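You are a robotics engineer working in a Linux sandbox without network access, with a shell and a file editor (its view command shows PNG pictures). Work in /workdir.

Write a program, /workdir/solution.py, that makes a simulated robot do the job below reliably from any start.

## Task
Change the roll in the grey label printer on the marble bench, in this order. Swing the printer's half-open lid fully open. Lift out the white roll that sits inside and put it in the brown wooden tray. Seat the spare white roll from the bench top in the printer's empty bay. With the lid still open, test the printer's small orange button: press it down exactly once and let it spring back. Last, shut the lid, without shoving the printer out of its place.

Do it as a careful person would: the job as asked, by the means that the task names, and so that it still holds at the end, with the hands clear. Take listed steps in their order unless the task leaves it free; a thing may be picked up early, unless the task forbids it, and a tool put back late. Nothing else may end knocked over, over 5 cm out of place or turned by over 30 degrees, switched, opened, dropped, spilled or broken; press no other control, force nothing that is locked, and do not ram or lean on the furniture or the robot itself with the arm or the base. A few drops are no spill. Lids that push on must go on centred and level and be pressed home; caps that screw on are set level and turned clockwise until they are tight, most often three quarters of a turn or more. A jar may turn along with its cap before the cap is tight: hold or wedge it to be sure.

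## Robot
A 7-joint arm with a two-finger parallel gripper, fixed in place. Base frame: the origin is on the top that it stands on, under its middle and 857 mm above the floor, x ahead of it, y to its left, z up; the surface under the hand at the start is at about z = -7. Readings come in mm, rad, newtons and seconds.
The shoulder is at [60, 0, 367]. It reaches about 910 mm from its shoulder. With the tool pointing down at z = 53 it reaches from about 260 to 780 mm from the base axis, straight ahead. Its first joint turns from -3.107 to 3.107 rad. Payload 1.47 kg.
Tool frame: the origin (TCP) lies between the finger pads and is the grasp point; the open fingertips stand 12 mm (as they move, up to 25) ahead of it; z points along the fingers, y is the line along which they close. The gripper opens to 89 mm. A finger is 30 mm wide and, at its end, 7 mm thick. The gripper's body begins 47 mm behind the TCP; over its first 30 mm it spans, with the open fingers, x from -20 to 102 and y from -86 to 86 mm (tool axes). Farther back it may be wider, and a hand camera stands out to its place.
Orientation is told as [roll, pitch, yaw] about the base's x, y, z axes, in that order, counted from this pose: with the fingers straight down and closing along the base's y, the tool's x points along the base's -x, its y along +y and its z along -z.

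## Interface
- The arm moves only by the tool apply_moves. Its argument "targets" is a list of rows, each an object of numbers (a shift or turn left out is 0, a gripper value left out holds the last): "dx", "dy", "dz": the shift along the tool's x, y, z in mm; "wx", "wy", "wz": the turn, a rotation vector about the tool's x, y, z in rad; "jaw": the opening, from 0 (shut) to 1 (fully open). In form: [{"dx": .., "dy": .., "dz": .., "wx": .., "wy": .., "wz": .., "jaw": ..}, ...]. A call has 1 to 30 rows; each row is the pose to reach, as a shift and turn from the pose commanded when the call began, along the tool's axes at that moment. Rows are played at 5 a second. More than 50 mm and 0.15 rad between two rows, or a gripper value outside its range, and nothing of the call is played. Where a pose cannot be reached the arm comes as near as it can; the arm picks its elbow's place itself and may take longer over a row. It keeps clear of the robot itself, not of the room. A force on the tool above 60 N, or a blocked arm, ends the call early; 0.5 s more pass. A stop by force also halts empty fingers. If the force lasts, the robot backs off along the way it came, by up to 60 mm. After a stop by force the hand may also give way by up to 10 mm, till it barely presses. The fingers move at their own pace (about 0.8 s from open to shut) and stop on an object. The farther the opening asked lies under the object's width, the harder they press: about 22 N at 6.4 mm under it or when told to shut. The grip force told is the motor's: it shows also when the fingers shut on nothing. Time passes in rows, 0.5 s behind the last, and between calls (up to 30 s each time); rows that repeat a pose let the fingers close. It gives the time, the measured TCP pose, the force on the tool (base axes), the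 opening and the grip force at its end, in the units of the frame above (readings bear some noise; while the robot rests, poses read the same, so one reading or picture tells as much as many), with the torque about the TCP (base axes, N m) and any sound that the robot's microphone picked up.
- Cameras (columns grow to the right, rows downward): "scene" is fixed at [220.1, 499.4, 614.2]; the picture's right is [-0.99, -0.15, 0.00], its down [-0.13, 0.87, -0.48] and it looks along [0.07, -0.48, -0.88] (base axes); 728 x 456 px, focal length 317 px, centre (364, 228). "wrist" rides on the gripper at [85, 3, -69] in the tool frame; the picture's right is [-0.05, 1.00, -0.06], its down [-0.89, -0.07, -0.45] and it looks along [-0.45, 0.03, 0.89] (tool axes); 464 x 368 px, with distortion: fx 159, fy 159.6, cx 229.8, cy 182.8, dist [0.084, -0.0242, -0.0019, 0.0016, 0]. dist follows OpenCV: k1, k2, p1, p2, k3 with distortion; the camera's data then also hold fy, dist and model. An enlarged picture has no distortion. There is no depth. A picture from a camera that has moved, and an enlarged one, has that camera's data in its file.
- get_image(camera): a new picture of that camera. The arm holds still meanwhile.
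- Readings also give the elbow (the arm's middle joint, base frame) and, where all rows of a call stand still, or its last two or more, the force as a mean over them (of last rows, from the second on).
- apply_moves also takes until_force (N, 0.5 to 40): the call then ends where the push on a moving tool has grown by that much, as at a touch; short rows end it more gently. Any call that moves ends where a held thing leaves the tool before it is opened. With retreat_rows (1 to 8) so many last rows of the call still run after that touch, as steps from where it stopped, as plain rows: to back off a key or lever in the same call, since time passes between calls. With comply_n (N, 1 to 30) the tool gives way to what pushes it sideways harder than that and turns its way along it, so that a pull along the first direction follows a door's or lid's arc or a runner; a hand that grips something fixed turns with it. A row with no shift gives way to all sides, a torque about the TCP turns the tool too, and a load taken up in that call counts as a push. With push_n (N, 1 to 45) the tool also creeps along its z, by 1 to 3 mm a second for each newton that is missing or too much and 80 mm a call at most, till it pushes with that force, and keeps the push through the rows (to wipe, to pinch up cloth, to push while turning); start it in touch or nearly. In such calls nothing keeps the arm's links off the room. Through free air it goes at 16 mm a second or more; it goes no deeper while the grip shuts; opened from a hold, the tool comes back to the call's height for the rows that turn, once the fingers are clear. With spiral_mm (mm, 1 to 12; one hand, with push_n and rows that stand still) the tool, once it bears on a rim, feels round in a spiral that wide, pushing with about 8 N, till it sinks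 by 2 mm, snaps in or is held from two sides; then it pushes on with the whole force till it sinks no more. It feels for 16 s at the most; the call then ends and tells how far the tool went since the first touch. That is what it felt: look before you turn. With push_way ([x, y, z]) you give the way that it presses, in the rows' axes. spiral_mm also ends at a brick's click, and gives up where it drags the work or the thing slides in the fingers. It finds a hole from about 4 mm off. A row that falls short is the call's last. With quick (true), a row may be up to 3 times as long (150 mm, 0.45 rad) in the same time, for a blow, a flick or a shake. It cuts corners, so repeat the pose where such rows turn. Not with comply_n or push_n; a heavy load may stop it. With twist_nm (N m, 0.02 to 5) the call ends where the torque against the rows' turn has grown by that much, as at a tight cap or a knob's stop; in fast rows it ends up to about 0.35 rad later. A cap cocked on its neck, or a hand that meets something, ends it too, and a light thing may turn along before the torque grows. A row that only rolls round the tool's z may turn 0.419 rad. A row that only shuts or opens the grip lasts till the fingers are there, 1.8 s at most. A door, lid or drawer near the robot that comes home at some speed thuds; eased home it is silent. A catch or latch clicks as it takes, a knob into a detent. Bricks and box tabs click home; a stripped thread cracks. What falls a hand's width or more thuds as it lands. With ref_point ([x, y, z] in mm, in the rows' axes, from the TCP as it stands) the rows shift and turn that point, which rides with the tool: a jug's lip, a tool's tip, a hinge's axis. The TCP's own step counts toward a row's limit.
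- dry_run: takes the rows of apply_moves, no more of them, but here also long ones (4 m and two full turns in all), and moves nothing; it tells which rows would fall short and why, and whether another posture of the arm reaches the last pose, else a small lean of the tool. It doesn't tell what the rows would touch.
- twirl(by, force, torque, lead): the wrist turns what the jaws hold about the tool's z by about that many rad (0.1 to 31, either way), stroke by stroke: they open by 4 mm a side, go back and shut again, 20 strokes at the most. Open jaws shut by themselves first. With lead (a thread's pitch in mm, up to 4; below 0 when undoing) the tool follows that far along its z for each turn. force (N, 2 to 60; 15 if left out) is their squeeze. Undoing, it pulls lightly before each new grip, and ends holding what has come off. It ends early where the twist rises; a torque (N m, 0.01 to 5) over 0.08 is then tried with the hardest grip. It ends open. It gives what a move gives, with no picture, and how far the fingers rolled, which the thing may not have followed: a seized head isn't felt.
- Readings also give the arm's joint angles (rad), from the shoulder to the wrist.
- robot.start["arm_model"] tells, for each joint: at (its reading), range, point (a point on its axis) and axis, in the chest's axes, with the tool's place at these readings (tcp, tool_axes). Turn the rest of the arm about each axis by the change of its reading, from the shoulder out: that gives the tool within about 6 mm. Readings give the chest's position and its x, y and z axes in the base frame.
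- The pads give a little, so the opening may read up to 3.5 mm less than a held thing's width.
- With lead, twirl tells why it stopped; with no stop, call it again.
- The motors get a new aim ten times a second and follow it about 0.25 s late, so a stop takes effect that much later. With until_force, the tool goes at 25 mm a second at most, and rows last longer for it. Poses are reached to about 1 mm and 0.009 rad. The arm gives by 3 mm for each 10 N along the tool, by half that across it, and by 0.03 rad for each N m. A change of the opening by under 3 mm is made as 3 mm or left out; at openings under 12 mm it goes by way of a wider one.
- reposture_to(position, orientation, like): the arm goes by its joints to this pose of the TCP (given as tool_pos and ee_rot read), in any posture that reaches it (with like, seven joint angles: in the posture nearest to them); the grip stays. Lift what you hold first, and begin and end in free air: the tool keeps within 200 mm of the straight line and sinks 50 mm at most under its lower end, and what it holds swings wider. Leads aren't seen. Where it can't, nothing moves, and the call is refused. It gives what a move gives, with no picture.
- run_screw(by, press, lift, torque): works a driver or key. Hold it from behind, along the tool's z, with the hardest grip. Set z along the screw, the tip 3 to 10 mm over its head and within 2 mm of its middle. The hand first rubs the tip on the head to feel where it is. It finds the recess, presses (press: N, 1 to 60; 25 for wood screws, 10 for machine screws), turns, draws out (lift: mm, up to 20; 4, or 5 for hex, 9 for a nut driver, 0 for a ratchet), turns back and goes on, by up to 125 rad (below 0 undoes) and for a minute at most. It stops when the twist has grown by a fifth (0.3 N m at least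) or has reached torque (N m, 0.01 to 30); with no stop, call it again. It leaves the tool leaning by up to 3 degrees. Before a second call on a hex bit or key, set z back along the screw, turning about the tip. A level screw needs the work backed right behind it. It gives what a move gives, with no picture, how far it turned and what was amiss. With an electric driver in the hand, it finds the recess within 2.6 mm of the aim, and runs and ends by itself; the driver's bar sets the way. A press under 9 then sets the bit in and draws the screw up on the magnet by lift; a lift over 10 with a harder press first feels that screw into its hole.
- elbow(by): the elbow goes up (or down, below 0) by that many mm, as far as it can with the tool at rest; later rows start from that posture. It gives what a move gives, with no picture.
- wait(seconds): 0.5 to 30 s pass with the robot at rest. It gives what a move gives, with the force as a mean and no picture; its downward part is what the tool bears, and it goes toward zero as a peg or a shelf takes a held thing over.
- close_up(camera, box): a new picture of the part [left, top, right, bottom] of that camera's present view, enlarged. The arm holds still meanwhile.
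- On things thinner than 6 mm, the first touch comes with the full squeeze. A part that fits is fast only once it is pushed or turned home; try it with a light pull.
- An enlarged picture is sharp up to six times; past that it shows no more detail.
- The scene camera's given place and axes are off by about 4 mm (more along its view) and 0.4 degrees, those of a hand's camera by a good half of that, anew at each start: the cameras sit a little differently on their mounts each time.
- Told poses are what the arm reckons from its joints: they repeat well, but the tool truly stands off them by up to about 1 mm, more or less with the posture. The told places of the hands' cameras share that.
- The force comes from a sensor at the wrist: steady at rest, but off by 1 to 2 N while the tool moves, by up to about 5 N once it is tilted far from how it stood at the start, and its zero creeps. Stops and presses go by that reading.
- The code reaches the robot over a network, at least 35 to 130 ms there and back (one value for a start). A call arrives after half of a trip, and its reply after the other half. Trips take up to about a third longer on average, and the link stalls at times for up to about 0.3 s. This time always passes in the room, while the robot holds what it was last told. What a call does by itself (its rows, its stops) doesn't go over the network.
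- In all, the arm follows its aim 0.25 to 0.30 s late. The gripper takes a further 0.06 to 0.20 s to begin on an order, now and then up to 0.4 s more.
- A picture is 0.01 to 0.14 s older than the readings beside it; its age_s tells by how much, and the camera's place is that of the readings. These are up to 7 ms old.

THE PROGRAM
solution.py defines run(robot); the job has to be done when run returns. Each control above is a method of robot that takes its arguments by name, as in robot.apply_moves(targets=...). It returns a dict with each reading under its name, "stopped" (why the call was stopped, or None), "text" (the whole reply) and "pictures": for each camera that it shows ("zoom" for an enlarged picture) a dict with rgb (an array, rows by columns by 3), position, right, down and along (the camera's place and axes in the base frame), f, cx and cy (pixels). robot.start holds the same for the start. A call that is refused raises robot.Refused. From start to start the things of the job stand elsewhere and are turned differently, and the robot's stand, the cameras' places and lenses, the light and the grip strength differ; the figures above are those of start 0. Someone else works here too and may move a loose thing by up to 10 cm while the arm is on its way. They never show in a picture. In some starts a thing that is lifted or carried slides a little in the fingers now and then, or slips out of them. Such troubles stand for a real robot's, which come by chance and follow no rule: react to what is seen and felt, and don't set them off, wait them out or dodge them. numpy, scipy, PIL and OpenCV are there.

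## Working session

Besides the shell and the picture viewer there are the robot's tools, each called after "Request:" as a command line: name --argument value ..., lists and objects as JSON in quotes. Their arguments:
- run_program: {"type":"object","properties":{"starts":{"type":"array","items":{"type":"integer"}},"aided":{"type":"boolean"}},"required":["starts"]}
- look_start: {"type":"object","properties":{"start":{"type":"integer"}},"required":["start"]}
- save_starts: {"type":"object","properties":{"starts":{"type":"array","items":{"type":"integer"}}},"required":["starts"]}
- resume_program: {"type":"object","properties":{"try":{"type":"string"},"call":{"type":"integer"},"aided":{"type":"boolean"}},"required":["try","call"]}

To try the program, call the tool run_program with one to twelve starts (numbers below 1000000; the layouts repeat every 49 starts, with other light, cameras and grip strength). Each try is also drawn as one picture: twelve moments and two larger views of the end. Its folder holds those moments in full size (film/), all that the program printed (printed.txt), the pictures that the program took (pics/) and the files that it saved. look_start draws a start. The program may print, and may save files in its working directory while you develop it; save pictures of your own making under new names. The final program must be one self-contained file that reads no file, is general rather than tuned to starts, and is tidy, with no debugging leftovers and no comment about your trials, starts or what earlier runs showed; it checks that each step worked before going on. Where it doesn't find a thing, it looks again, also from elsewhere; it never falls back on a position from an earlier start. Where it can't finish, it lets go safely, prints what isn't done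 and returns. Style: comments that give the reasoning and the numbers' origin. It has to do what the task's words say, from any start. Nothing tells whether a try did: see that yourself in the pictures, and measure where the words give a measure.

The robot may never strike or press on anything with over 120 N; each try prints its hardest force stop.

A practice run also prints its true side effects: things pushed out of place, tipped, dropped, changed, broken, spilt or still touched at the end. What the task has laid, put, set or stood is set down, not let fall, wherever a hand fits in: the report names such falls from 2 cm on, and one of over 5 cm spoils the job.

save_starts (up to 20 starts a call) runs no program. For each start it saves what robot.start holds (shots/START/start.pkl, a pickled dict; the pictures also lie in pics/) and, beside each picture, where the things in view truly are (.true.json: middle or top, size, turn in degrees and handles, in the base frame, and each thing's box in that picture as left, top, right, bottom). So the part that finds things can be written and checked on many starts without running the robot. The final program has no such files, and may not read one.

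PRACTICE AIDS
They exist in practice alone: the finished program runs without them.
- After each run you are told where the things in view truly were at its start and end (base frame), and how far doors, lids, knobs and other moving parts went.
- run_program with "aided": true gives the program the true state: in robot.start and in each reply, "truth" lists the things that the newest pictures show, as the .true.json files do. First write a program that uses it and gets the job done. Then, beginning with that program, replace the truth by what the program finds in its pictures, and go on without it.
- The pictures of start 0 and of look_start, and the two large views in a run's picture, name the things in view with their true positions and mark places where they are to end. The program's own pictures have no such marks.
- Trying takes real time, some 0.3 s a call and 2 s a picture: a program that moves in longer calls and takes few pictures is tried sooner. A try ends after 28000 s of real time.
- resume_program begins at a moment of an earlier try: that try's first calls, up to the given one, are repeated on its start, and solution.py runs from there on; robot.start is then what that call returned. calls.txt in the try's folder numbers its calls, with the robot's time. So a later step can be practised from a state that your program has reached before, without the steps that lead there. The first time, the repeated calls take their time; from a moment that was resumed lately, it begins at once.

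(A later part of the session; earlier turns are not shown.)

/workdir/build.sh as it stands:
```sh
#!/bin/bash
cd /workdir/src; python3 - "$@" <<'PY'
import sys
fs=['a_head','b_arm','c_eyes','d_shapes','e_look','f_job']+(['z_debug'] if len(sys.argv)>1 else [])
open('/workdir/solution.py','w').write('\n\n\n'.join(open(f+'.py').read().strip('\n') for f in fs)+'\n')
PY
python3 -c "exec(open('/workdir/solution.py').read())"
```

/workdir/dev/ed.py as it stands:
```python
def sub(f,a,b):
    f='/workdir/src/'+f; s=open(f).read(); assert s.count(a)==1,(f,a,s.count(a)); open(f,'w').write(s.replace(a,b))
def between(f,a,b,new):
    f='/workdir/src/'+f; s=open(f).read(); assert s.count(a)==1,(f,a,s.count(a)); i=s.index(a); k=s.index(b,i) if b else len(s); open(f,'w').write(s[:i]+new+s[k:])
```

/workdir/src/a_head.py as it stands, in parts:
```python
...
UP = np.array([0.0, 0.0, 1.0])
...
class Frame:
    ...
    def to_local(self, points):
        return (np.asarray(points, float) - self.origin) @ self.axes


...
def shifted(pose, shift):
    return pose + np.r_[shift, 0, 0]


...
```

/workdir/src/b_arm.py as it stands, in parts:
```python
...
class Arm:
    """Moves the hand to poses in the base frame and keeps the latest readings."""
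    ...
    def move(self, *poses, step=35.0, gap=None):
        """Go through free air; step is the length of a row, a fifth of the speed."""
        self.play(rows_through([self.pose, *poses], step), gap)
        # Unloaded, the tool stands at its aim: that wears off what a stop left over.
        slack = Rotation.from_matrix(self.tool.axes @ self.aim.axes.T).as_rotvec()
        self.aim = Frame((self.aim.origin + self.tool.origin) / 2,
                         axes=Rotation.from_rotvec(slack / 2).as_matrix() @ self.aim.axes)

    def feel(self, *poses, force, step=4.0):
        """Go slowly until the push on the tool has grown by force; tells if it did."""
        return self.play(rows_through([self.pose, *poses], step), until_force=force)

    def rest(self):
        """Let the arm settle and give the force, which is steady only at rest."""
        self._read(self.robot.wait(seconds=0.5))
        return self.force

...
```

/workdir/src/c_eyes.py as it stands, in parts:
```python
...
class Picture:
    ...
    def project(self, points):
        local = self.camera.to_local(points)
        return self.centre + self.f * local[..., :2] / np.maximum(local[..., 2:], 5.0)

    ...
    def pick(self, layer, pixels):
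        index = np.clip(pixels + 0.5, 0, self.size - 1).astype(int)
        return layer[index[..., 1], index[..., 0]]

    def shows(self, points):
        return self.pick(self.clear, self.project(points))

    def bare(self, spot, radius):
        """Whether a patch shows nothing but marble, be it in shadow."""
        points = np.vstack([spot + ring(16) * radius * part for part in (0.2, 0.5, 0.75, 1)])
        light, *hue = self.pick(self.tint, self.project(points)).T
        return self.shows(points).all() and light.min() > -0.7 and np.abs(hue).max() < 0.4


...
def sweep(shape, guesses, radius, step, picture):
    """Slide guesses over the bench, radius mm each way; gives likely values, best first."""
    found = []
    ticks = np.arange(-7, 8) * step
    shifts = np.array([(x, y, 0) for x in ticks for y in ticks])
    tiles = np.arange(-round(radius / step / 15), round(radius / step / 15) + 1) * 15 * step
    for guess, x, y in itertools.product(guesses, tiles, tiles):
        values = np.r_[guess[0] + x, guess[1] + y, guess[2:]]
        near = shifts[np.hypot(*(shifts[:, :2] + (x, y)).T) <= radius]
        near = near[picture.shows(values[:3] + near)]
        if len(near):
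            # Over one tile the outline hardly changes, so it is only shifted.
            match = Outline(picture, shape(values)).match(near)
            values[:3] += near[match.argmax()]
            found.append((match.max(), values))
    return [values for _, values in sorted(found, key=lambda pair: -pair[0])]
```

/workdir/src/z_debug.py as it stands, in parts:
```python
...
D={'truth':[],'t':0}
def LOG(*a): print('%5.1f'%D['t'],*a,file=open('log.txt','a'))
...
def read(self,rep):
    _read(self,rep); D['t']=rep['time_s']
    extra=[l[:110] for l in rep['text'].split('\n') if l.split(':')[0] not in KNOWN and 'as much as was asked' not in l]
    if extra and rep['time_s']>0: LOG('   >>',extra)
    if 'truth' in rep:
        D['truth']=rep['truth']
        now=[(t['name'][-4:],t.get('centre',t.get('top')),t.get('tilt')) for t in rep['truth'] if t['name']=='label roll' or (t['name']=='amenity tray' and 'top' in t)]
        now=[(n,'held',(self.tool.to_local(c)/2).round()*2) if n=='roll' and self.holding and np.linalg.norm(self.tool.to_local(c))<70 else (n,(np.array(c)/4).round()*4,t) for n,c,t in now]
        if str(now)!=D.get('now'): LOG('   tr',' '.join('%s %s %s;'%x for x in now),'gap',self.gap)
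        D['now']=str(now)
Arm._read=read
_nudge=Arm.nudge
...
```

Request:
run_program --starts '[19,22]' --aided true

```text
start 19: the program ran to its end; ended at 120 s after 108 calls; force stops 0; side effects: label roll is still touched; picture: runs/010_start19/film.png
truly, at the start (base frame, mm): label printer lid middle [617.0, 144.0, 137.0], turned to 42.3 degrees (shut 0.0, open 105.0); label roll middle [604.0, 156.0, 43.0], turned -133.0 degrees; amenity tray top [487.0, 558.0, -2.0], turned -139.0 degrees; label roll middle [189.0, 205.0, 17.0], turned 150.0 degrees; toothpaste tube middle [579.0, -60.0, 527.0], turned -152.0 degrees; toothpaste tube middle [487.0, -163.0, 527.0], turned -120.0 degrees; toothpaste tube middle [627.0, -101.0, 527.0], turned -145.0 degrees; toothpaste tube middle [533.0, -202.0, 527.0], turned -132.0 degrees; hand cream tube middle [437.0, -212.0, 527.0], turned -136.0 degrees; hand cream tube middle [484.0, -253.0, 527.0], turned -115.0 degrees; label printer plug middle [792.0, -5.0, 162.0], turned -133.0 degrees; mini shampoo bottle middle [338.0, -104.0, 35.0], turned 154.0 degrees; label printer middle [574.0, 183.0, 42.0], turned -133.0 degrees; mini lotion bottle middle [823.0, 210.0, 515.0], turned -157.0 degrees; label printer cord middle [728.0, 65.0, 39.0]; wrapped jasmine soap middle [251.0, -37.0, 1.0], turned -119.0 degrees
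truly, at the end (base frame, mm): label printer lid middle [660.0, 104.0, 148.0], turned to 105.0 degrees (shut 0.0, open 105.0); label roll middle [477.0, 558.0, 68.0], turned -90.0 degrees; amenity tray top [487.0, 558.0, -2.0], turned -139.0 degrees; label roll middle [189.0, 205.0, 17.0], turned 150.0 degrees; amenity tray middle [487.0, 558.0, 5.0], turned -139.0 degrees; toothbrush middle [753.0, 582.0, 0.0], turned -132.0 degrees; toothbrush middle [786.0, 551.0, 0.0], turned -133.0 degrees; battery drawer middle [657.0, 693.0, -187.0], slid to 0.0 (shut 0.0, open 336.0); comb middle [827.0, 508.0, -5.0], turned -129.0 degrees; label printer middle [575.0, 183.0, 42.0], turned -133.0 degrees; spares drawer middle [290.0, 298.0, -187.0], slid to 0.0 (shut 0.0, open 336.0); citric cleaner bottle cap middle [905.0, 620.0, 113.0], turned -133.0 degrees; citric cleaner bottle middle [905.0, 620.0, 55.0], turned -133.0 degrees
truly, parts that move: label printer lid turns from 0 (shut) to 105 (open) degrees: 42.3 at the start, 42.3 to 105 on the way, 105 at the end; print button slides from 0 (shut) to 3 (open) mm: -0 at the start, -0 to -0 on the way, -0 at the end; spares drawer slides from 0 (shut) to 336 (open) mm: 0 at the start, 0 to 0 on the way, 0 at the end; steriliser box start button slides from 0 (shut) to 3 (open) mm: -0 at the start, -0 to -0 on the way, -0 at the end; steriliser box lid turns from 0 (shut) to 105 (open) degrees: -0 at the start, -0 to -0 on the way, -0 at the end; battery drawer slides from 0 (shut) to 336 (open) mm: 0 at the start, 0 to 0 on the way, 0 at the end
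TROUBLE remove_roll the tray is not where it was
TROUBLE remove_roll the tray is not where it was
TROUBLE remove_roll the tray is not where it was

start 22: the program ran to its end; ended at 118 s after 107 calls; force stops 0; side effects: label roll is still touched; picture: runs/010_start22/film.png
truly, at the start (base frame, mm): label printer lid middle [609.0, 104.0, 134.0], turned to 38.4 degrees (shut 0.0, open 105.0); label roll middle [598.0, 115.0, 43.0], turned -133.0 degrees; amenity tray top [456.0, 426.0, -2.0], turned 118.0 degrees; label roll middle [362.0, 55.0, 17.0], turned 66.0 degrees; label printer bay top [598.0, 115.0, 18.0], turned -133.0 degrees; print button middle [516.0, 142.0, 67.0], slid to -0.0 (shut 0.0, open 3.0); toothpaste tube middle [526.0, -151.0, 528.0], turned -132.0 degrees; toothpaste tube middle [570.0, -102.0, 528.0], turned -153.0 degrees; hand cream tube middle [427.0, -252.0, 528.0], turned -137.0 degrees; toothpaste tube middle [567.0, -191.0, 528.0], turned -131.0 degrees; toothpaste tube middle [618.0, -143.0, 528.0], turned -145.0 degrees; hand cream tube middle [426.0, -343.0, 528.0], turned -148.0 degrees; hand cream tube middle [333.0, -351.0, 528.0], turned -149.0 degrees; hand cream tube middle [380.0, -394.0, 528.0], turned -120.0 degrees; sun cream tube middle [289.0, -402.0, 528.0], turned -134.0 degrees; sun cream tube middle [332.0, -442.0, 528.0], turned -150.0 degrees
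truly, at the end (base frame, mm): label printer lid middle [653.0, 62.0, 147.0], turned to 105.0 degrees (shut 0.0, open 105.0); label roll middle [464.0, 429.0, 69.0], turned -104.0 degrees; amenity tray top [456.0, 426.0, -2.0], turned 118.0 degrees; label roll middle [362.0, 55.0, 17.0], turned 66.0 degrees; label printer bay top [598.0, 115.0, 18.0], turned -133.0 degrees; amenity tray middle [456.0, 426.0, 5.0], turned 118.0 degrees; label printer middle [569.0, 142.0, 42.0], turned -133.0 degrees; toothbrush middle [752.0, 539.0, 0.0], turned -133.0 degrees; toothbrush middle [784.0, 508.0, 0.0], turned -134.0 degrees; comb middle [832.0, 458.0, -6.0], turned -138.0 degrees; steriliser box start button middle [838.0, 369.0, 26.0], slid to -0.0 (shut 0.0, open 3.0); toothbrush charger middle [810.0, 182.0, 22.0], turned -133.0 degrees
truly, parts that move: label printer lid turns from 0 (shut) to 105 (open) degrees: 38.4 at the start, 38.4 to 105 on the way, 105 at the end; print button slides from 0 (shut) to 3 (open) mm: -0 at the start, -0 to -0 on the way, -0 at the end; steriliser box start button slides from 0 (shut) to 3 (open) mm: -0 at the start, -0 to -0 on the way, -0 at the end
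TROUBLE remove_roll stopped in row 6: the held thing left the tool; the commanded pose is now the measured one
TROUBLE remove_roll the tray is not where it was
TROUBLE remove_roll the tray is not where it was
```

```bash
cd /workdir; cut -c1-200 runs/010_start22/log.txt; grep -E "find|posture" runs/010_start19/log.txt | cut -c1-170
```

```text
  0.0    tr roll [600. 116.  44.] 0; tray [456. 424.  -0.] None; roll [360.  56.  16.] 0; gap 88.7
  4.9 find printer scene [644.6  82.2  -3.8   0.8   0.7] m 0.93 err [ 9.  -0.5  4.2  0.  -0.  38.4] 8s
 12.8    posture [-1.6 -1.   1.5  1.6  1.   1.6  2. ] [ 1.2  0.3 -0.5  2.2 -1.   0.9  2.3]
 18.3 find printer wrist [638.2  76.6  -7.4   0.8   0.7] m 0.81 err [ 0.6  0.2  0.6  0.1 -0.4 38.4] 3s
 18.3 STEP open_lid [-1.7  1.1  1.7]
 31.2    nudge [0.  0.5 0.2] [  0.6   5.9 202.7] 103.3 [-0.0]
 33.1    nudge [0.3 1.3 0.2] [  0.6   5.  202.8] 103.4 [-0.0]
 35.1    nudge [-0.   1.   0.2] [  0.7   3.  202.7] 104.5 [-0.0]
 37.0    nudge [0.1 1.6 0.2] [  0.8   2.4 202.7] 104.9 [-0.0]
 43.4 find printer wrist [638.5  76.2  -8.5   0.8   1.8] m 0.80 err [  0.5  -0.2  -0.5   0.1  -0.9 105. ] 3s
 43.4 STEP remove_roll 
 47.7 find standing_roll scene [372.2  56.5  16.3] m 0.96 err [10.2  1.5 -0.7] 3s
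 56.5 find standing_roll wrist [597.  114.3  39.9] m 0.77 err [-1.  -0.7 -3.1] 2s
 59.9    feel True [ 0.7 -0.1  0.5] [-0.2 -0.1  0.7] 105.0
 61.7    tr roll held [-12.  -0.  28.]; tray [456. 424.  -0.] None; roll [360.  56.  16.] 0; gap 60.0
 63.6    >> ['stopped in row 6: the held thing left the tool; the commanded pose is now the measured one']
 63.6    tr roll [600. 116.  44.] 0; tray [456. 424.  -0.] None; roll [360.  56.  16.] 0; gap 3.6
 63.6 TROUBLE stopped in row 6: the held thing left the tool; the commanded pose is now the measured one
 65.8 STEP remove_roll 
 76.2 find standing_roll wrist [599.  114.7  39.6] m 0.76 err [-1.  -0.3 -3.4] 2s
 79.6    feel True [ 0.3 -0.1  1.8] [-0.9  0.2  0.5] 105.0
 81.3    tr roll held [-14.  -0.  28.]; tray [456. 424.  -0.] None; roll [360.  56.  16.] 0; gap 60.0
 83.1    tr roll held [-14.  -0.  30.]; tray [456. 424.  -0.] None; roll [360.  56.  16.] 0; gap 60.0
 84.8    tr roll held [-12.  -0.  28.]; tray [456. 424.  -0.] None; roll [360.  56.  16.] 0; gap 60.0
 85.6    tr roll held [-14.  -0.  30.]; tray [456. 424.  -0.] None; roll [360.  56.  16.] 0; gap 60.0
 87.4    tr roll held [-14.  -0.  28.]; tray [456. 424.  -0.] None; roll [360.  56.  16.] 0; gap 60.0
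 90.5 find tray scene [462.9 428.9  -8.5   2.1 142.1  82.3] m 0.91 err [array([6.9, 2.9])] 5s
 91.4    tr roll held [-14.  -0.  30.]; tray [456. 424.  -0.] None; roll [360.  56.  16.] 0; gap 60.0
 93.3    tr roll held [-12.  -0.  28.]; tray [456. 424.  -0.] None; roll [360.  56.  16.] 0; gap 60.0
 94.9    tr roll held [-14.  -0.  30.]; tray [456. 424.  -0.] None; roll [360.  56.  16.] 0; gap 60.0
 96.0    tr roll held [-12.  -0.  28.]; tray [456. 424.  -0.] None; roll [360.  56.  16.] 0; gap 60.0
 97.2    tr roll held [-12.  -0.  30.]; tray [456. 424.  -0.] None; roll [360.  56.  16.] 0; gap 60.0
 97.2 find tray wrist None m 0.91 err  2s
 97.2 TROUBLE the tray is not where it was
 98.3    tr roll held [-12.  -0.  28.]; tray [456. 424.  -0.] None; roll [360.  56.  16.] 0; gap 60.0
 99.5 STEP remove_roll 
101.2    tr roll held [-14.  -0.  28.]; tray [456. 424.  -0.] None; roll [360.  56.  16.] 0; gap 60.0
103.0    tr roll held [-14.  -0.  30.]; tray [456. 424.  -0.] None; roll [360.  56.  16.] 0; gap 60.0
105.5    tr roll held [-14.   0.  30.]; tray [456. 424.  -0.] None; roll [360.  56.  16.] 0; gap 60.0
108.7 find tray scene [462.9 428.9  -8.5   2.1 142.1  82.4] m 0.91 err [array([6.9, 2.9])] 5s
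111.5    tr roll held [-14.  -0.  30.]; tray [456. 424.  -0.] None; roll [360.  56.  16.] 0; gap 60.0
114.2    tr roll held [-12.  -0.  30.]; tray [456. 424.  -0.] None; roll [360.  56.  16.] 0; gap 60.0
115.5 find tray wrist None m 0.91 err  2s
115.5 TROUBLE the tray is not where it was
  4.8 find printer scene [640.5 120.2  -5.8   0.8   0.7] m 0.89 err [-1.5  4.8  2.2  0.3  0.4 42.3] 7s
 13.5    posture [ 1.5 -0.9 -0.7  2.5 -0.6  1.4 -2.1] [ 1.3  0.4 -0.5  2.2 -0.9  0.9  2.3]
 19.4 find printer wrist [645.5 118.   -7.8   0.8   0.7] m 0.91 err [ 0.4 -0.4  0.2  0.   0.2 42.3] 3s
 41.7 find printer wrist [645.8 117.9  -7.8   0.8   1.8] m 0.88 err [  0.5  -0.6   0.2  -0.   -0.8 105. ] 3s
 47.0 find standing_roll scene [187.  203.6  17.1] m 0.95 err [-2.  -1.4  0.1] 3s
 55.2 find standing_roll wrist [604.3 155.7  41.2] m 0.96 err [ 0.3 -0.3 -1.8] 2s
 70.1 find tray scene [479.6 557.7  -7.8   0.7 139.1  84.4] m 0.69 err [array([-7.4, -0.3])] 5s
 77.7 find tray wrist None m 0.69 err  2s
 90.1 find tray scene [479.6 557.7  -7.8   0.7 139.1  84.4] m 0.68 err [array([-7.4, -0.3])] 5s
 97.6 find tray wrist None m 0.68 err  2s
109.9 find tray scene [479.6 557.6  -7.8   0.7 139.1  84.4] m 0.68 err [array([-7.4, -0.4])] 5s
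117.3 find tray wrist None m 0.68 err  3s
```

```bash
cd /workdir/dev; python3 - <<'E'
from ed import *
sub('c_eyes.py',"near = near[picture.shows(values[:3] + near)]","near = near[picture.frames(values[:3] + near)]")
sub('c_eyes.py','''    def shows(self, points):
        return self.pick(self.clear, self.project(points))
''','''    def frames(self, points):
        pixels = self.project(points)
        return ((pixels > 0) & (pixels < self.size)).all(-1)
''')
sub('c_eyes.py',"""        light, *hue = self.pick(self.tint, self.project(points)).T
        return self.shows(points).all() and""","""        pixels = self.project(points)
        light, *hue = self.pick(self.tint, pixels).T
        return self.pick(self.clear, pixels).all() and""")
between('z_debug.py',"        now=[(t['name'][-4:]","Arm._read=read",'''        now=[(t['name'][-4:],np.array(t.get('centre',t.get('top'))),t.get('tilt') or 0) for t in rep['truth'] if t['name']=='label roll' or (t['name']=='amenity tray' and 'top' in t)]
        now=[('held',self.tool.to_local(c).round(),0) if n=='roll' and self.holding and np.linalg.norm(self.tool.to_local(c))<70 else (n,c,t) for n,c,t in now]
        seen=D.setdefault('seen',[]); new=[x for x in now if not any(x[0]==y[0] and abs(x[1]-y[1]).max()<3 and abs(x[2]-y[2])<5 for y in seen)]
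        if new: LOG('   tr',' '.join('%s %s %s;'%x for x in new),'gap',self.gap)
        seen+=new
        if not self.holding: D['seen']=[x for x in seen if x[0]!='held']
''')
E
cd ..; bash build.sh debug
```

```text
(no output)
```

Request:
run_program --starts '[19,22]' --aided true

```text
start 19: the program ran to its end; ended at 267 s after 225 calls; force stops 0; side effects: none; picture: runs/011_start19/film.png
truly, at the start (base frame, mm): label printer lid middle [617.0, 144.0, 137.0], turned to 42.3 degrees (shut 0.0, open 105.0); label roll middle [604.0, 156.0, 43.0], turned -133.0 degrees; amenity tray top [487.0, 558.0, -2.0], turned -139.0 degrees; label roll middle [189.0, 205.0, 17.0], turned 150.0 degrees; toothpaste tube middle [579.0, -60.0, 527.0], turned -152.0 degrees; toothpaste tube middle [487.0, -163.0, 527.0], turned -120.0 degrees; toothpaste tube middle [627.0, -101.0, 527.0], turned -145.0 degrees; toothpaste tube middle [533.0, -202.0, 527.0], turned -132.0 degrees; hand cream tube middle [437.0, -212.0, 527.0], turned -136.0 degrees; hand cream tube middle [484.0, -253.0, 527.0], turned -115.0 degrees; label printer plug middle [792.0, -5.0, 162.0], turned -133.0 degrees; mini shampoo bottle middle [338.0, -104.0, 35.0], turned 154.0 degrees; label printer middle [574.0, 183.0, 42.0], turned -133.0 degrees; mini lotion bottle middle [823.0, 210.0, 515.0], turned -157.0 degrees; label printer cord middle [728.0, 65.0, 39.0]; wrapped jasmine soap middle [251.0, -37.0, 1.0], turned -119.0 degrees
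truly, at the end (base frame, mm): label printer lid middle [604.0, 157.0, 100.0], turned to -0.0 degrees (shut 0.0, open 105.0); label roll middle [484.0, 557.0, 23.0], turned -89.0 degrees; print button middle [523.0, 183.0, 67.0], slid to -0.0 (shut 0.0, open 3.0); label printer middle [576.0, 184.0, 42.0], turned -133.0 degrees; amenity tray middle [487.0, 558.0, 5.0], turned -139.0 degrees; label printer cord middle [728.0, 65.0, 39.0]; toothbrush charger middle [816.0, 226.0, 23.0], turned -133.0 degrees; label printer plug middle [792.0, -5.0, 162.0], turned -133.0 degrees; spares drawer middle [290.0, 298.0, -187.0], slid to 0.0 (shut 0.0, open 336.0); wrapped jasmine soap middle [251.0, -37.0, 1.0], turned -119.0 degrees; mini shampoo bottle middle [338.0, -104.0, 35.0], turned 154.0 degrees; steriliser box start button middle [841.0, 413.0, 27.0], slid to -0.0 (shut 0.0, open 3.0); toothbrush charger plug middle [901.0, 112.0, 162.0], turned -133.0 degrees
truly, parts that move: label printer lid turns from 0 (shut) to 105 (open) degrees: 42.3 at the start, -0 to 105 on the way, -0 at the end; print button slides from 0 (shut) to 3 (open) mm: -0 at the start, -0 to 2.2 on the way, -0 at the end; spares drawer slides from 0 (shut) to 336 (open) mm: 0 at the start, 0 to 0 on the way, 0 at the end; steriliser box start button slides from 0 (shut) to 3 (open) mm: -0 at the start, -0 to -0 on the way, -0 at the end; steriliser box lid turns from 0 (shut) to 105 (open) degrees: -0 at the start, -0 to -0 on the way, -0 at the end; battery drawer slides from 0 (shut) to 336 (open) mm: 0 at the start, 0 to 0 on the way, 0 at the end

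start 22: the program ran to its end; ended at 191 s after 174 calls; force stops 0; side effects: labeller lid is still touched; picture: runs/011_start22/film.png
truly, at the start (base frame, mm): label printer lid middle [609.0, 104.0, 134.0], turned to 38.4 degrees (shut 0.0, open 105.0); label roll middle [598.0, 115.0, 43.0], turned -133.0 degrees; amenity tray top [456.0, 426.0, -2.0], turned 118.0 degrees; label roll middle [362.0, 55.0, 17.0], turned 66.0 degrees; label printer bay top [598.0, 115.0, 18.0], turned -133.0 degrees; print button middle [516.0, 142.0, 67.0], slid to -0.0 (shut 0.0, open 3.0); toothpaste tube middle [526.0, -151.0, 528.0], turned -132.0 degrees; toothpaste tube middle [570.0, -102.0, 528.0], turned -153.0 degrees; hand cream tube middle [427.0, -252.0, 528.0], turned -137.0 degrees; toothpaste tube middle [567.0, -191.0, 528.0], turned -131.0 degrees; toothpaste tube middle [618.0, -143.0, 528.0], turned -145.0 degrees; hand cream tube middle [426.0, -343.0, 528.0], turned -148.0 degrees; hand cream tube middle [333.0, -351.0, 528.0], turned -149.0 degrees; hand cream tube middle [380.0, -394.0, 528.0], turned -120.0 degrees; sun cream tube middle [289.0, -402.0, 528.0], turned -134.0 degrees; sun cream tube middle [332.0, -442.0, 528.0], turned -150.0 degrees
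truly, at the end (base frame, mm): label printer lid middle [643.0, 72.0, 151.0], turned to 89.6 degrees (shut 0.0, open 105.0); label roll middle [455.0, 428.0, 23.0], turned -103.0 degrees; label roll middle [598.0, 115.0, 43.0], turned 89.0 degrees; print button middle [516.0, 142.0, 67.0], slid to -0.0 (shut 0.0, open 3.0); label printer plug middle [784.0, -49.0, 162.0], turned -133.0 degrees; label printer cord middle [721.0, 22.0, 39.0]; label printer middle [569.0, 142.0, 42.0], turned -133.0 degrees; toothbrush charger plug middle [895.0, 67.0, 162.0], turned -133.0 degrees; toothbrush charger middle [810.0, 182.0, 22.0], turned -133.0 degrees; toothbrush charger cord middle [883.0, 100.0, 29.0]; mini lotion bottle middle [817.0, 166.0, 515.0], turned -158.0 degrees; toothpaste tube middle [570.0, -102.0, 528.0], turned -153.0 degrees; toothpaste tube middle [618.0, -143.0, 528.0], turned -145.0 degrees; mini lotion bottle middle [869.0, 116.0, 515.0], turned -136.0 degrees; mini lotion bottle middle [859.0, 206.0, 515.0], turned -133.0 degrees; steriliser box plug middle [1005.0, 183.0, 162.0], turned -133.0 degrees
truly, parts that move: label printer lid turns from 0 (shut) to 105 (open) degrees: 38.4 at the start, 38.4 to 105 on the way, 89.6 at the end; print button slides from 0 (shut) to 3 (open) mm: -0 at the start, -0 to 2.4 on the way, -0 at the end; steriliser box start button slides from 0 (shut) to 3 (open) mm: -0 at the start, -0 to -0 on the way, -0 at the end; battery charger contact cover turns from 0 (shut) to 105 (open) degrees: -0 at the start, -0 to -0 on the way, -0 at the end; battery tester test button slides from 0 (shut) to 3 (open) mm: -0 at the start, -0 to -0 on the way, -0 at the end
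TROUBLE seat_spare the spare roll is not where it was
TROUBLE shut_lid the lid jammed
```

```bash
cd /workdir; for r in 19 22; do sed -n '/find tray scene/,$p' runs/011_start$r/log.txt | cut -c1-130; done
```

```text
 69.6 find tray scene [479.5 557.7  -7.6   0.7 139.1  84.4] m 0.69 err [array([-7.5, -0.3])] 4s
 77.4 find tray wrist [486.3 556.9  -7.6   0.7 139.1  81.6] m 0.65 err [  9.3  -2.1 -76.6] 3s
 80.7    tr held [-18.   0.  31.] 0; gap 59.1
 80.7    feel True [ 0.3 -0.1 13. ] [ 0.1 -0.7  0.2] 105.0
 82.0    tr roll [484. 557.  23.] 0; gap 77.6
 86.0 find standing_roll wrist [485.5 557.1  21.8] m 0.97 err [ 1.5  0.1 -1.2] 2s
 86.0 STEP seat_spare 
 95.5 find standing_roll scene [187.  203.6  17.1] m 0.95 err [-2.  -1.4  0.1] 2s
104.3 find standing_roll wrist [186.5 204.5  14.8] m 0.92 err [-2.5 -0.5 -2.2] 2s
107.3    feel False [0.4 0.7 0.9] [0.3 0.  0.4] 105.0
109.2    tr held [10. -0. 24.] 0; gap 59.6
127.4    feel True [ 0.8 -0.5  9.1] [-0.1 -0.3  0.2] 105.0
129.1    tr roll [395. 300.  17.] 0; gap 77.6
133.1 find standing_roll wrist [393.1 301.1  15.3] m 0.75 err [-1.9  1.1 -1.7] 3s
142.7 find standing_roll scene [393.  298.5  15.2] m 0.92 err [-2.  -1.5 -1.8] 3s
149.3 find standing_roll wrist [395.1 300.2  14.3] m 0.85 err [ 0.1  0.2 -2.7] 2s
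152.4    feel False [0.2 0.4 0.6] [-0.3 -0.3  0.1] 105.0
154.0    tr held [-13.  -0.  28.] 0; gap 59.1
162.9 find printer wrist [646.4 117.5  -7.5   0.8   1.8] m 0.85 err [  0.6  -1.3   0.5  -0.2  -0.7 105. ] 4s
169.6    feel True [-0.6  0.6  6.9] [-0.6 -0.1  0.6] 105.0
175.8 find standing_roll wrist [605.9 156.7  41.2] m 0.96 err [ 0.9 -0.3 -1.8] 2s
175.8 STEP press_button 
183.5 find printer wrist [647.  118.3  -7.5   0.8   1.8] m 0.86 err [  0.9  -0.6   0.5  -0.2  -0.8 105. ] 3s
191.0    nudge [-0.2 -0.5  0. ] [-34.8 169.   86.7] 105.0 [-0.0]
192.9    nudge [-0.2 -0.5  0.1] [-34.6 167.9  85.8] 105.0 [-0.0]
194.9    nudge [-0.3 -0.3 -0. ] [-34.9 166.7  84.7] 105.0 [-0.0]
196.8    nudge [-0.3 -0.4  0.1] [-34.5 165.7  84.6] 105.0 [-0.0]
198.8    nudge [-0.4  0.2 -0.2] [-35.3 164.5  83.6] 105.0 [0.5]
200.8    nudge [-0.3  0.3  0.2] [-34.5 163.8  82.6] 105.0 [1.2]
201.6    >> ['heard: click']
202.7    nudge [-0.1  0.9 -0.2] [-34.9 162.9  82.8] 105.0 [2.2]
204.1 STEP shut_lid 
211.0 find printer wrist [647.  118.4  -7.6   0.8   1.8] m 0.87 err [  1.   -0.4   0.4  -0.2  -0.7 105. ] 3s
222.1    feel False [-0.  -0.1  0.3] [ 0.6 -1.   0. ] 55.3
229.8 find printer wrist [647.1 118.4  -7.4   0.8   1. ] m 0.87 err [ 1.  -0.6  0.6 -0.2  0.1 55.3] 3s
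240.0    feel False [ 0.5  0.3 -0.2] [-0.2 -0.1  0.1] 5.8
243.1    nudge [-0.2 -0.4  0.7] [  1.7  98.5 152.3] 4.8 [-0.0]
245.0    nudge [-0.5 -0.4  0.5] [  1.6  98.8 150.5] 3.8 [-0.0]
247.0    nudge [-0.3 -0.3  0.7] [  1.7  98.7 149.6] 3.3 [-0.0]
248.9    nudge [-0.2  0.2  1.2] [  1.8  99.  148.3] 2.3 [-0.0]
250.9    nudge [-1.1  0.4  2.9] [  1.5  98.9 147. ] 1.9 [-0.0]
252.8    nudge [-0.5  0.9  4.2] [  1.7  99.1 146.3] 1.3 [-0.0]
254.8    nudge [-0.4  1.   4. ] [  1.9  99.2 145.4] 0.8 [-0.0]
255.6    >> ['heard: click']
256.7    nudge [-0.9  1.2  5.1] [  1.8  99.3 144.1] -0.0 [-0.0]
258.7    nudge [-2.1  1.6  7.8] [  1.8  99.3 144.1] -0.0 [-0.0]
260.6    nudge [-3.9  2.5 11.9] [  1.8  99.3 144. ] -0.0 [-0.0]
267.0 find printer wrist [647.1 118.3  -7.7   0.8   0. ] m 0.91 err [ 0.9 -0.6  0.3 -0.2  1.  -0. ] 3s
 71.2 find tray scene [463.  428.8  -8.6   2.1 142.2  82.4] m 0.92 err [array([7. , 2.8])] 5s
 78.0 find tray wrist [455.  428.8  -8.6   2.1 142.2  79.2] m 0.74 err [ -7.   -0.2 -77.6] 3s
 81.4    feel True [-0.2 -0.8  8.6] [-0.2  0.2  0.3] 105.0
 82.6    tr roll [455. 428.  23.] 0; gap 78.0
 86.4 find standing_roll wrist [454.6 427.5  20.8] m 0.76 err [-0.4 -0.5 -2.2] 2s
 86.4 STEP seat_spare 
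 94.8 find standing_roll scene [372.4  56.3  16. ] m 0.96 err [10.4  1.3 -1. ] 2s
 99.1    tr roll [397. 106.  17.] 0; gap 78.0
100.2    tr roll [399. 109.  17.] 0; gap 78.0
101.4 find standing_roll wrist None m 0.07 err  2s
101.4 TROUBLE the spare roll is not where it was
103.7 STEP seat_spare 
112.0 find standing_roll scene None m 0.10 err  2s
114.5 find standing_roll scene [410.  110.3  15.8] m 0.96 err [11.   1.3 -1.2] 3s
121.1 find standing_roll wrist [398.7 108.7  13.7] m 0.78 err [-0.3 -0.3 -3.3] 2s
124.1    feel False [-0.2 -0.3  0.1] [-0.2  0.4  0.4] 105.0
125.7    tr held [-13.  -1.  27.] 0; gap 59.7
136.1 find printer wrist [638.6  75.7  -8.6   0.8   1.8] m 0.79 err [  0.2  -0.6  -0.6   0.1  -0.9 105. ] 4s
142.9    feel True [0.3 0.5 7.6] [-0.9  0.4  1. ] 105.0
148.1 find standing_roll wrist [597.8 114.3  39.8] m 0.76 err [-0.2 -0.7 -3.2] 2s
148.1 STEP press_button 
155.0 find printer wrist [638.8  76.2  -9.    0.8   1.8] m 0.79 err [  0.    0.3  -1.    0.1  -1.  105. ] 3s
161.0    nudge [ 0.4  0.4 -0. ] [-35.8 169.5  85. ] 105.0 [-0.0]
162.9    nudge [0.1 0.4 0. ] [-35.9 168.4  83.8] 105.0 [-0.0]
164.8    nudge [0.  0.3 0.1] [-36.2 167.6  82.9] 105.0 [-0.0]
166.7    nudge [-0.   0.3  0.1] [-35.9 166.4  82.9] 105.0 [-0.0]
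168.6    nudge [-0.   0.6 -0.1] [-35.8 165.7  81.9] 105.0 [0.0]
170.6    nudge [-0.2  0.8 -0.1] [-36.  164.6  80.6] 105.0 [0.9]
171.4    >> ['heard: click']
172.5    nudge [ 0.1  1.  -0. ] [-35.9 162.9  79.8] 105.0 [2.4]
173.9 STEP shut_lid 
180.6 find printer wrist [638.8  76.1  -9.    0.8   1.8] m 0.81 err [ -0.    0.2  -1.    0.1  -0.9 105. ] 3s
188.5    feel True [ 48.9 -45.   15.7] [0.3 0.6 1.4] 89.6
188.5 TROUBLE the lid jammed
```

View /workdir/runs/011_start22/film.png

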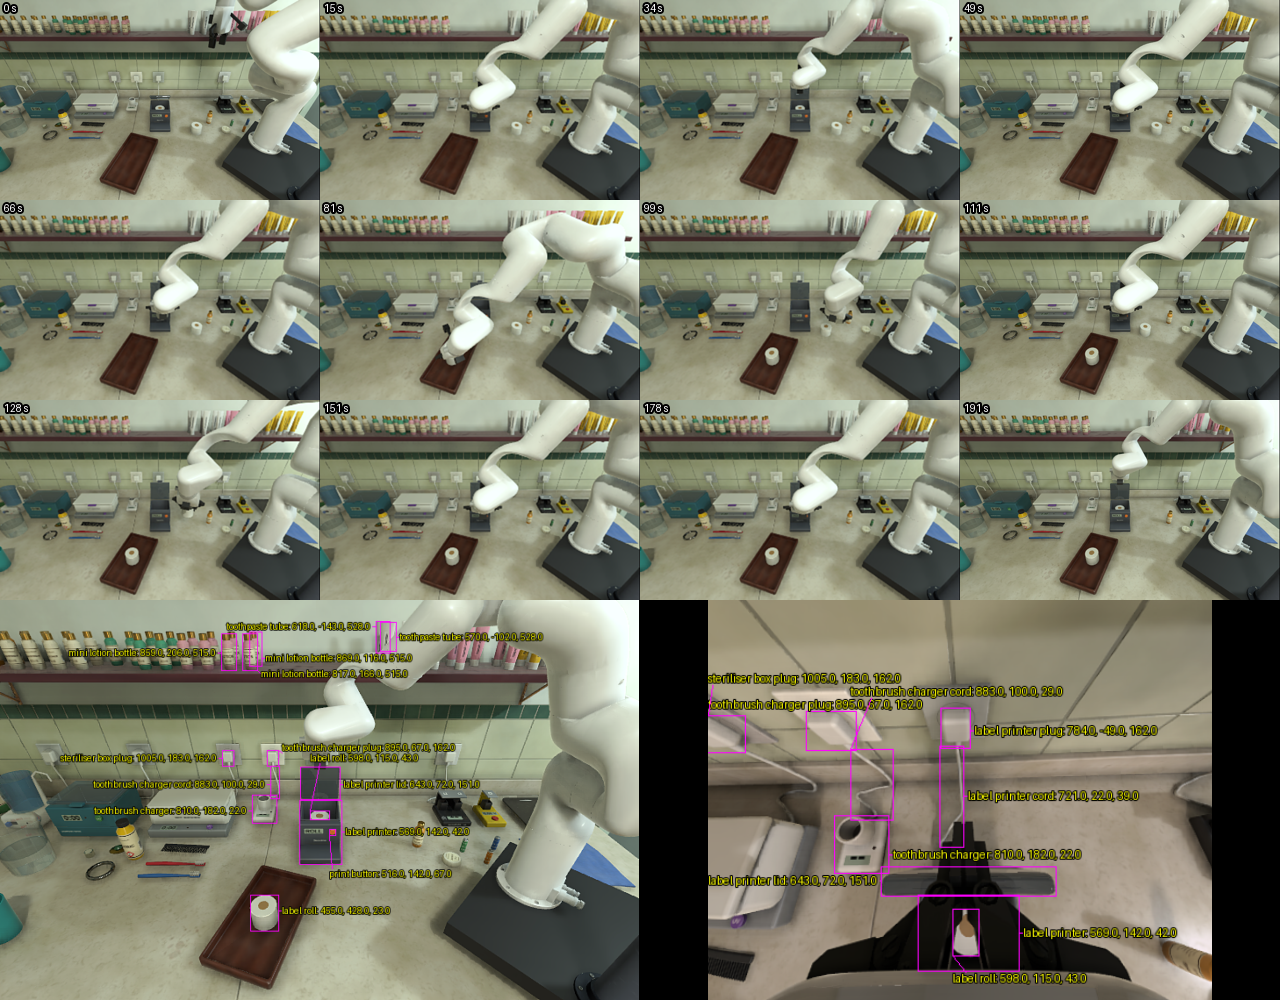

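```bash
cd /workdir; sed -n 66,78p runs/011_start19/calls.txt | cut -c1-220; cat src/a_head.py src/b_arm.py > solution.py; cat >> solution.py <<'E'
np.set_printoptions(precision=1,suppress=True)
def run(robot):
    arm=Arm(robot); arm.gap_asked=0; robot.get_image(camera='wrist')
    rd=arm._read
    def read(r):
        rd(r); c=min([np.array(t['centre']) for t in r['truth'] if t['name']=='label roll'],key=lambda c:np.linalg.norm(c-arm.tool.origin))
        print(r['time_s'],arm.tool.origin,c,arm.force,arm.gap,(r['stopped'] or '')[:200])
    arm._read=read
    arm.rest(); p=arm.pose.copy()
    for step,force in ((4,3),(2,3),(2,5)):
        arm.feel(shifted(p,-35*UP),force=force,step=step); arm.rest(); arm.move(p,step=8)
E
```

```text
66 76.3 s close_up
67 77.4 s wait
68 78.5 s apply_moves
69 80.7 s apply_moves
70 82.0 s apply_moves
71 83.4 s apply_moves
72 84.5 s wait
73 84.7 s get_image
74 84.8 s close_up
75 86.0 s wait
76 87.8 s apply_moves
77 90.3 s apply_moves
78 91.2 s apply_moves
```

Request:
resume_program --try "011_start19" --call 68 --aided true

```text
start 19: the program ran to its end; ended at 96 s after 11 calls; force stops 0; side effects: label roll is still touched; picture: runs/012_start19/film.png
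truly, at the start (base frame, mm): label printer lid middle [617.0, 144.0, 137.0], turned to 42.3 degrees (shut 0.0, open 105.0); label roll middle [604.0, 156.0, 43.0], turned -133.0 degrees; amenity tray top [487.0, 558.0, -2.0], turned -139.0 degrees; label roll middle [189.0, 205.0, 17.0], turned 150.0 degrees; toothpaste tube middle [579.0, -60.0, 527.0], turned -152.0 degrees; toothpaste tube middle [487.0, -163.0, 527.0], turned -120.0 degrees; toothpaste tube middle [627.0, -101.0, 527.0], turned -145.0 degrees; toothpaste tube middle [533.0, -202.0, 527.0], turned -132.0 degrees; hand cream tube middle [437.0, -212.0, 527.0], turned -136.0 degrees; hand cream tube middle [484.0, -253.0, 527.0], turned -115.0 degrees; label printer plug middle [792.0, -5.0, 162.0], turned -133.0 degrees; mini shampoo bottle middle [338.0, -104.0, 35.0], turned 154.0 degrees; label printer middle [574.0, 183.0, 42.0], turned -133.0 degrees; mini lotion bottle middle [823.0, 210.0, 515.0], turned -157.0 degrees; label printer cord middle [728.0, 65.0, 39.0]; wrapped jasmine soap middle [251.0, -37.0, 1.0], turned -119.0 degrees
truly, at the end (base frame, mm): label printer lid middle [660.0, 103.0, 148.0], turned to 105.0 degrees (shut 0.0, open 105.0); label roll middle [483.0, 557.0, 41.0], turned -88.0 degrees; label roll middle [189.0, 205.0, 17.0], turned 150.0 degrees; amenity tray middle [487.0, 558.0, 5.0], turned -139.0 degrees; toothbrush middle [753.0, 582.0, 0.0], turned -132.0 degrees; toothbrush middle [786.0, 551.0, 0.0], turned -133.0 degrees; battery drawer middle [657.0, 693.0, -187.0], slid to 0.0 (shut 0.0, open 336.0); comb middle [827.0, 508.0, -5.0], turned -129.0 degrees; label printer middle [575.0, 183.0, 42.0], turned -133.0 degrees; spares drawer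 middle [290.0, 298.0, -187.0], slid to 0.0 (shut 0.0, open 336.0); citric cleaner bottle middle [905.0, 620.0, 55.0], turned -133.0 degrees; citric cleaner bottle cap middle [905.0, 620.0, 113.0], turned -133.0 degrees
truly, parts that move: label printer lid turns from 0 (shut) to 105 (open) degrees: 42.3 at the start, 42.3 to 105 on the way, 105 at the end; spares drawer slides from 0 (shut) to 336 (open) mm: 0 at the start, 0 to 0 on the way, 0 at the end; steriliser box start button slides from 0 (shut) to 3 (open) mm: -0 at the start, -0 to -0 on the way, -0 at the end; steriliser box lid turns from 0 (shut) to 105 (open) degrees: -0 at the start, -0 to -0 on the way, -0 at the end; battery drawer slides from 0 (shut) to 336 (open) mm: 0 at the start, 0 to 0 on the way, 0 at the end
79.7 [481.1 557.4  81.4] [483. 557.  49.] [ 0.1 -0.6 -0.6] 59.6 
81.9 [481.5 557.5  59.6] [483. 557.  23.] [ 0.2 -0.4  0.4] 59.1 stopped in row 8: the force on the tool changed by as much as was asked; the commanded pose now lies on the row's line, as far along as the tool got
83.0 [481.5 557.5  59.6] [483. 557.  23.] [ 0.2 -0.4  0.5] 59.1 
84.2 [480.6 557.4  80.5] [483. 557.  44.] [ 0.1 -0.7 -0.9] 59.1 
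87.7 [481.6 558.4  59.3] [484. 558.  23.] [-0.4 -0.8  0.9] 59.1 stopped in row 14: the force on the tool changed by as much as was asked; the commanded pose now lies on the row's line, as far along as the tool got
88.9 [481.6 558.5  59.3] [484. 558.  23.] [-0.1 -0.6  0.5] 59.1 
90.2 [480.5 557.6  81.1] [483. 557.  45.] [-0.1 -0.6 -0.6] 59.1 
93.7 [481.4 557.2  59.3] [483. 557.  23.] [-0.5 -1.   1.1] 59.1 stopped in row 15: the force on the tool changed by as much as was asked; the commanded pose now lies on the row's line, as far along as the tool got
94.8 [480.6 557.4  59.5] [483. 557.  23.] [-0.1 -0.8  0.7] 59.1 
96.2 [481.  557.6  80.7] [483. 557.  41.] [-0.2 -0.9 -0.3] 59.1
```

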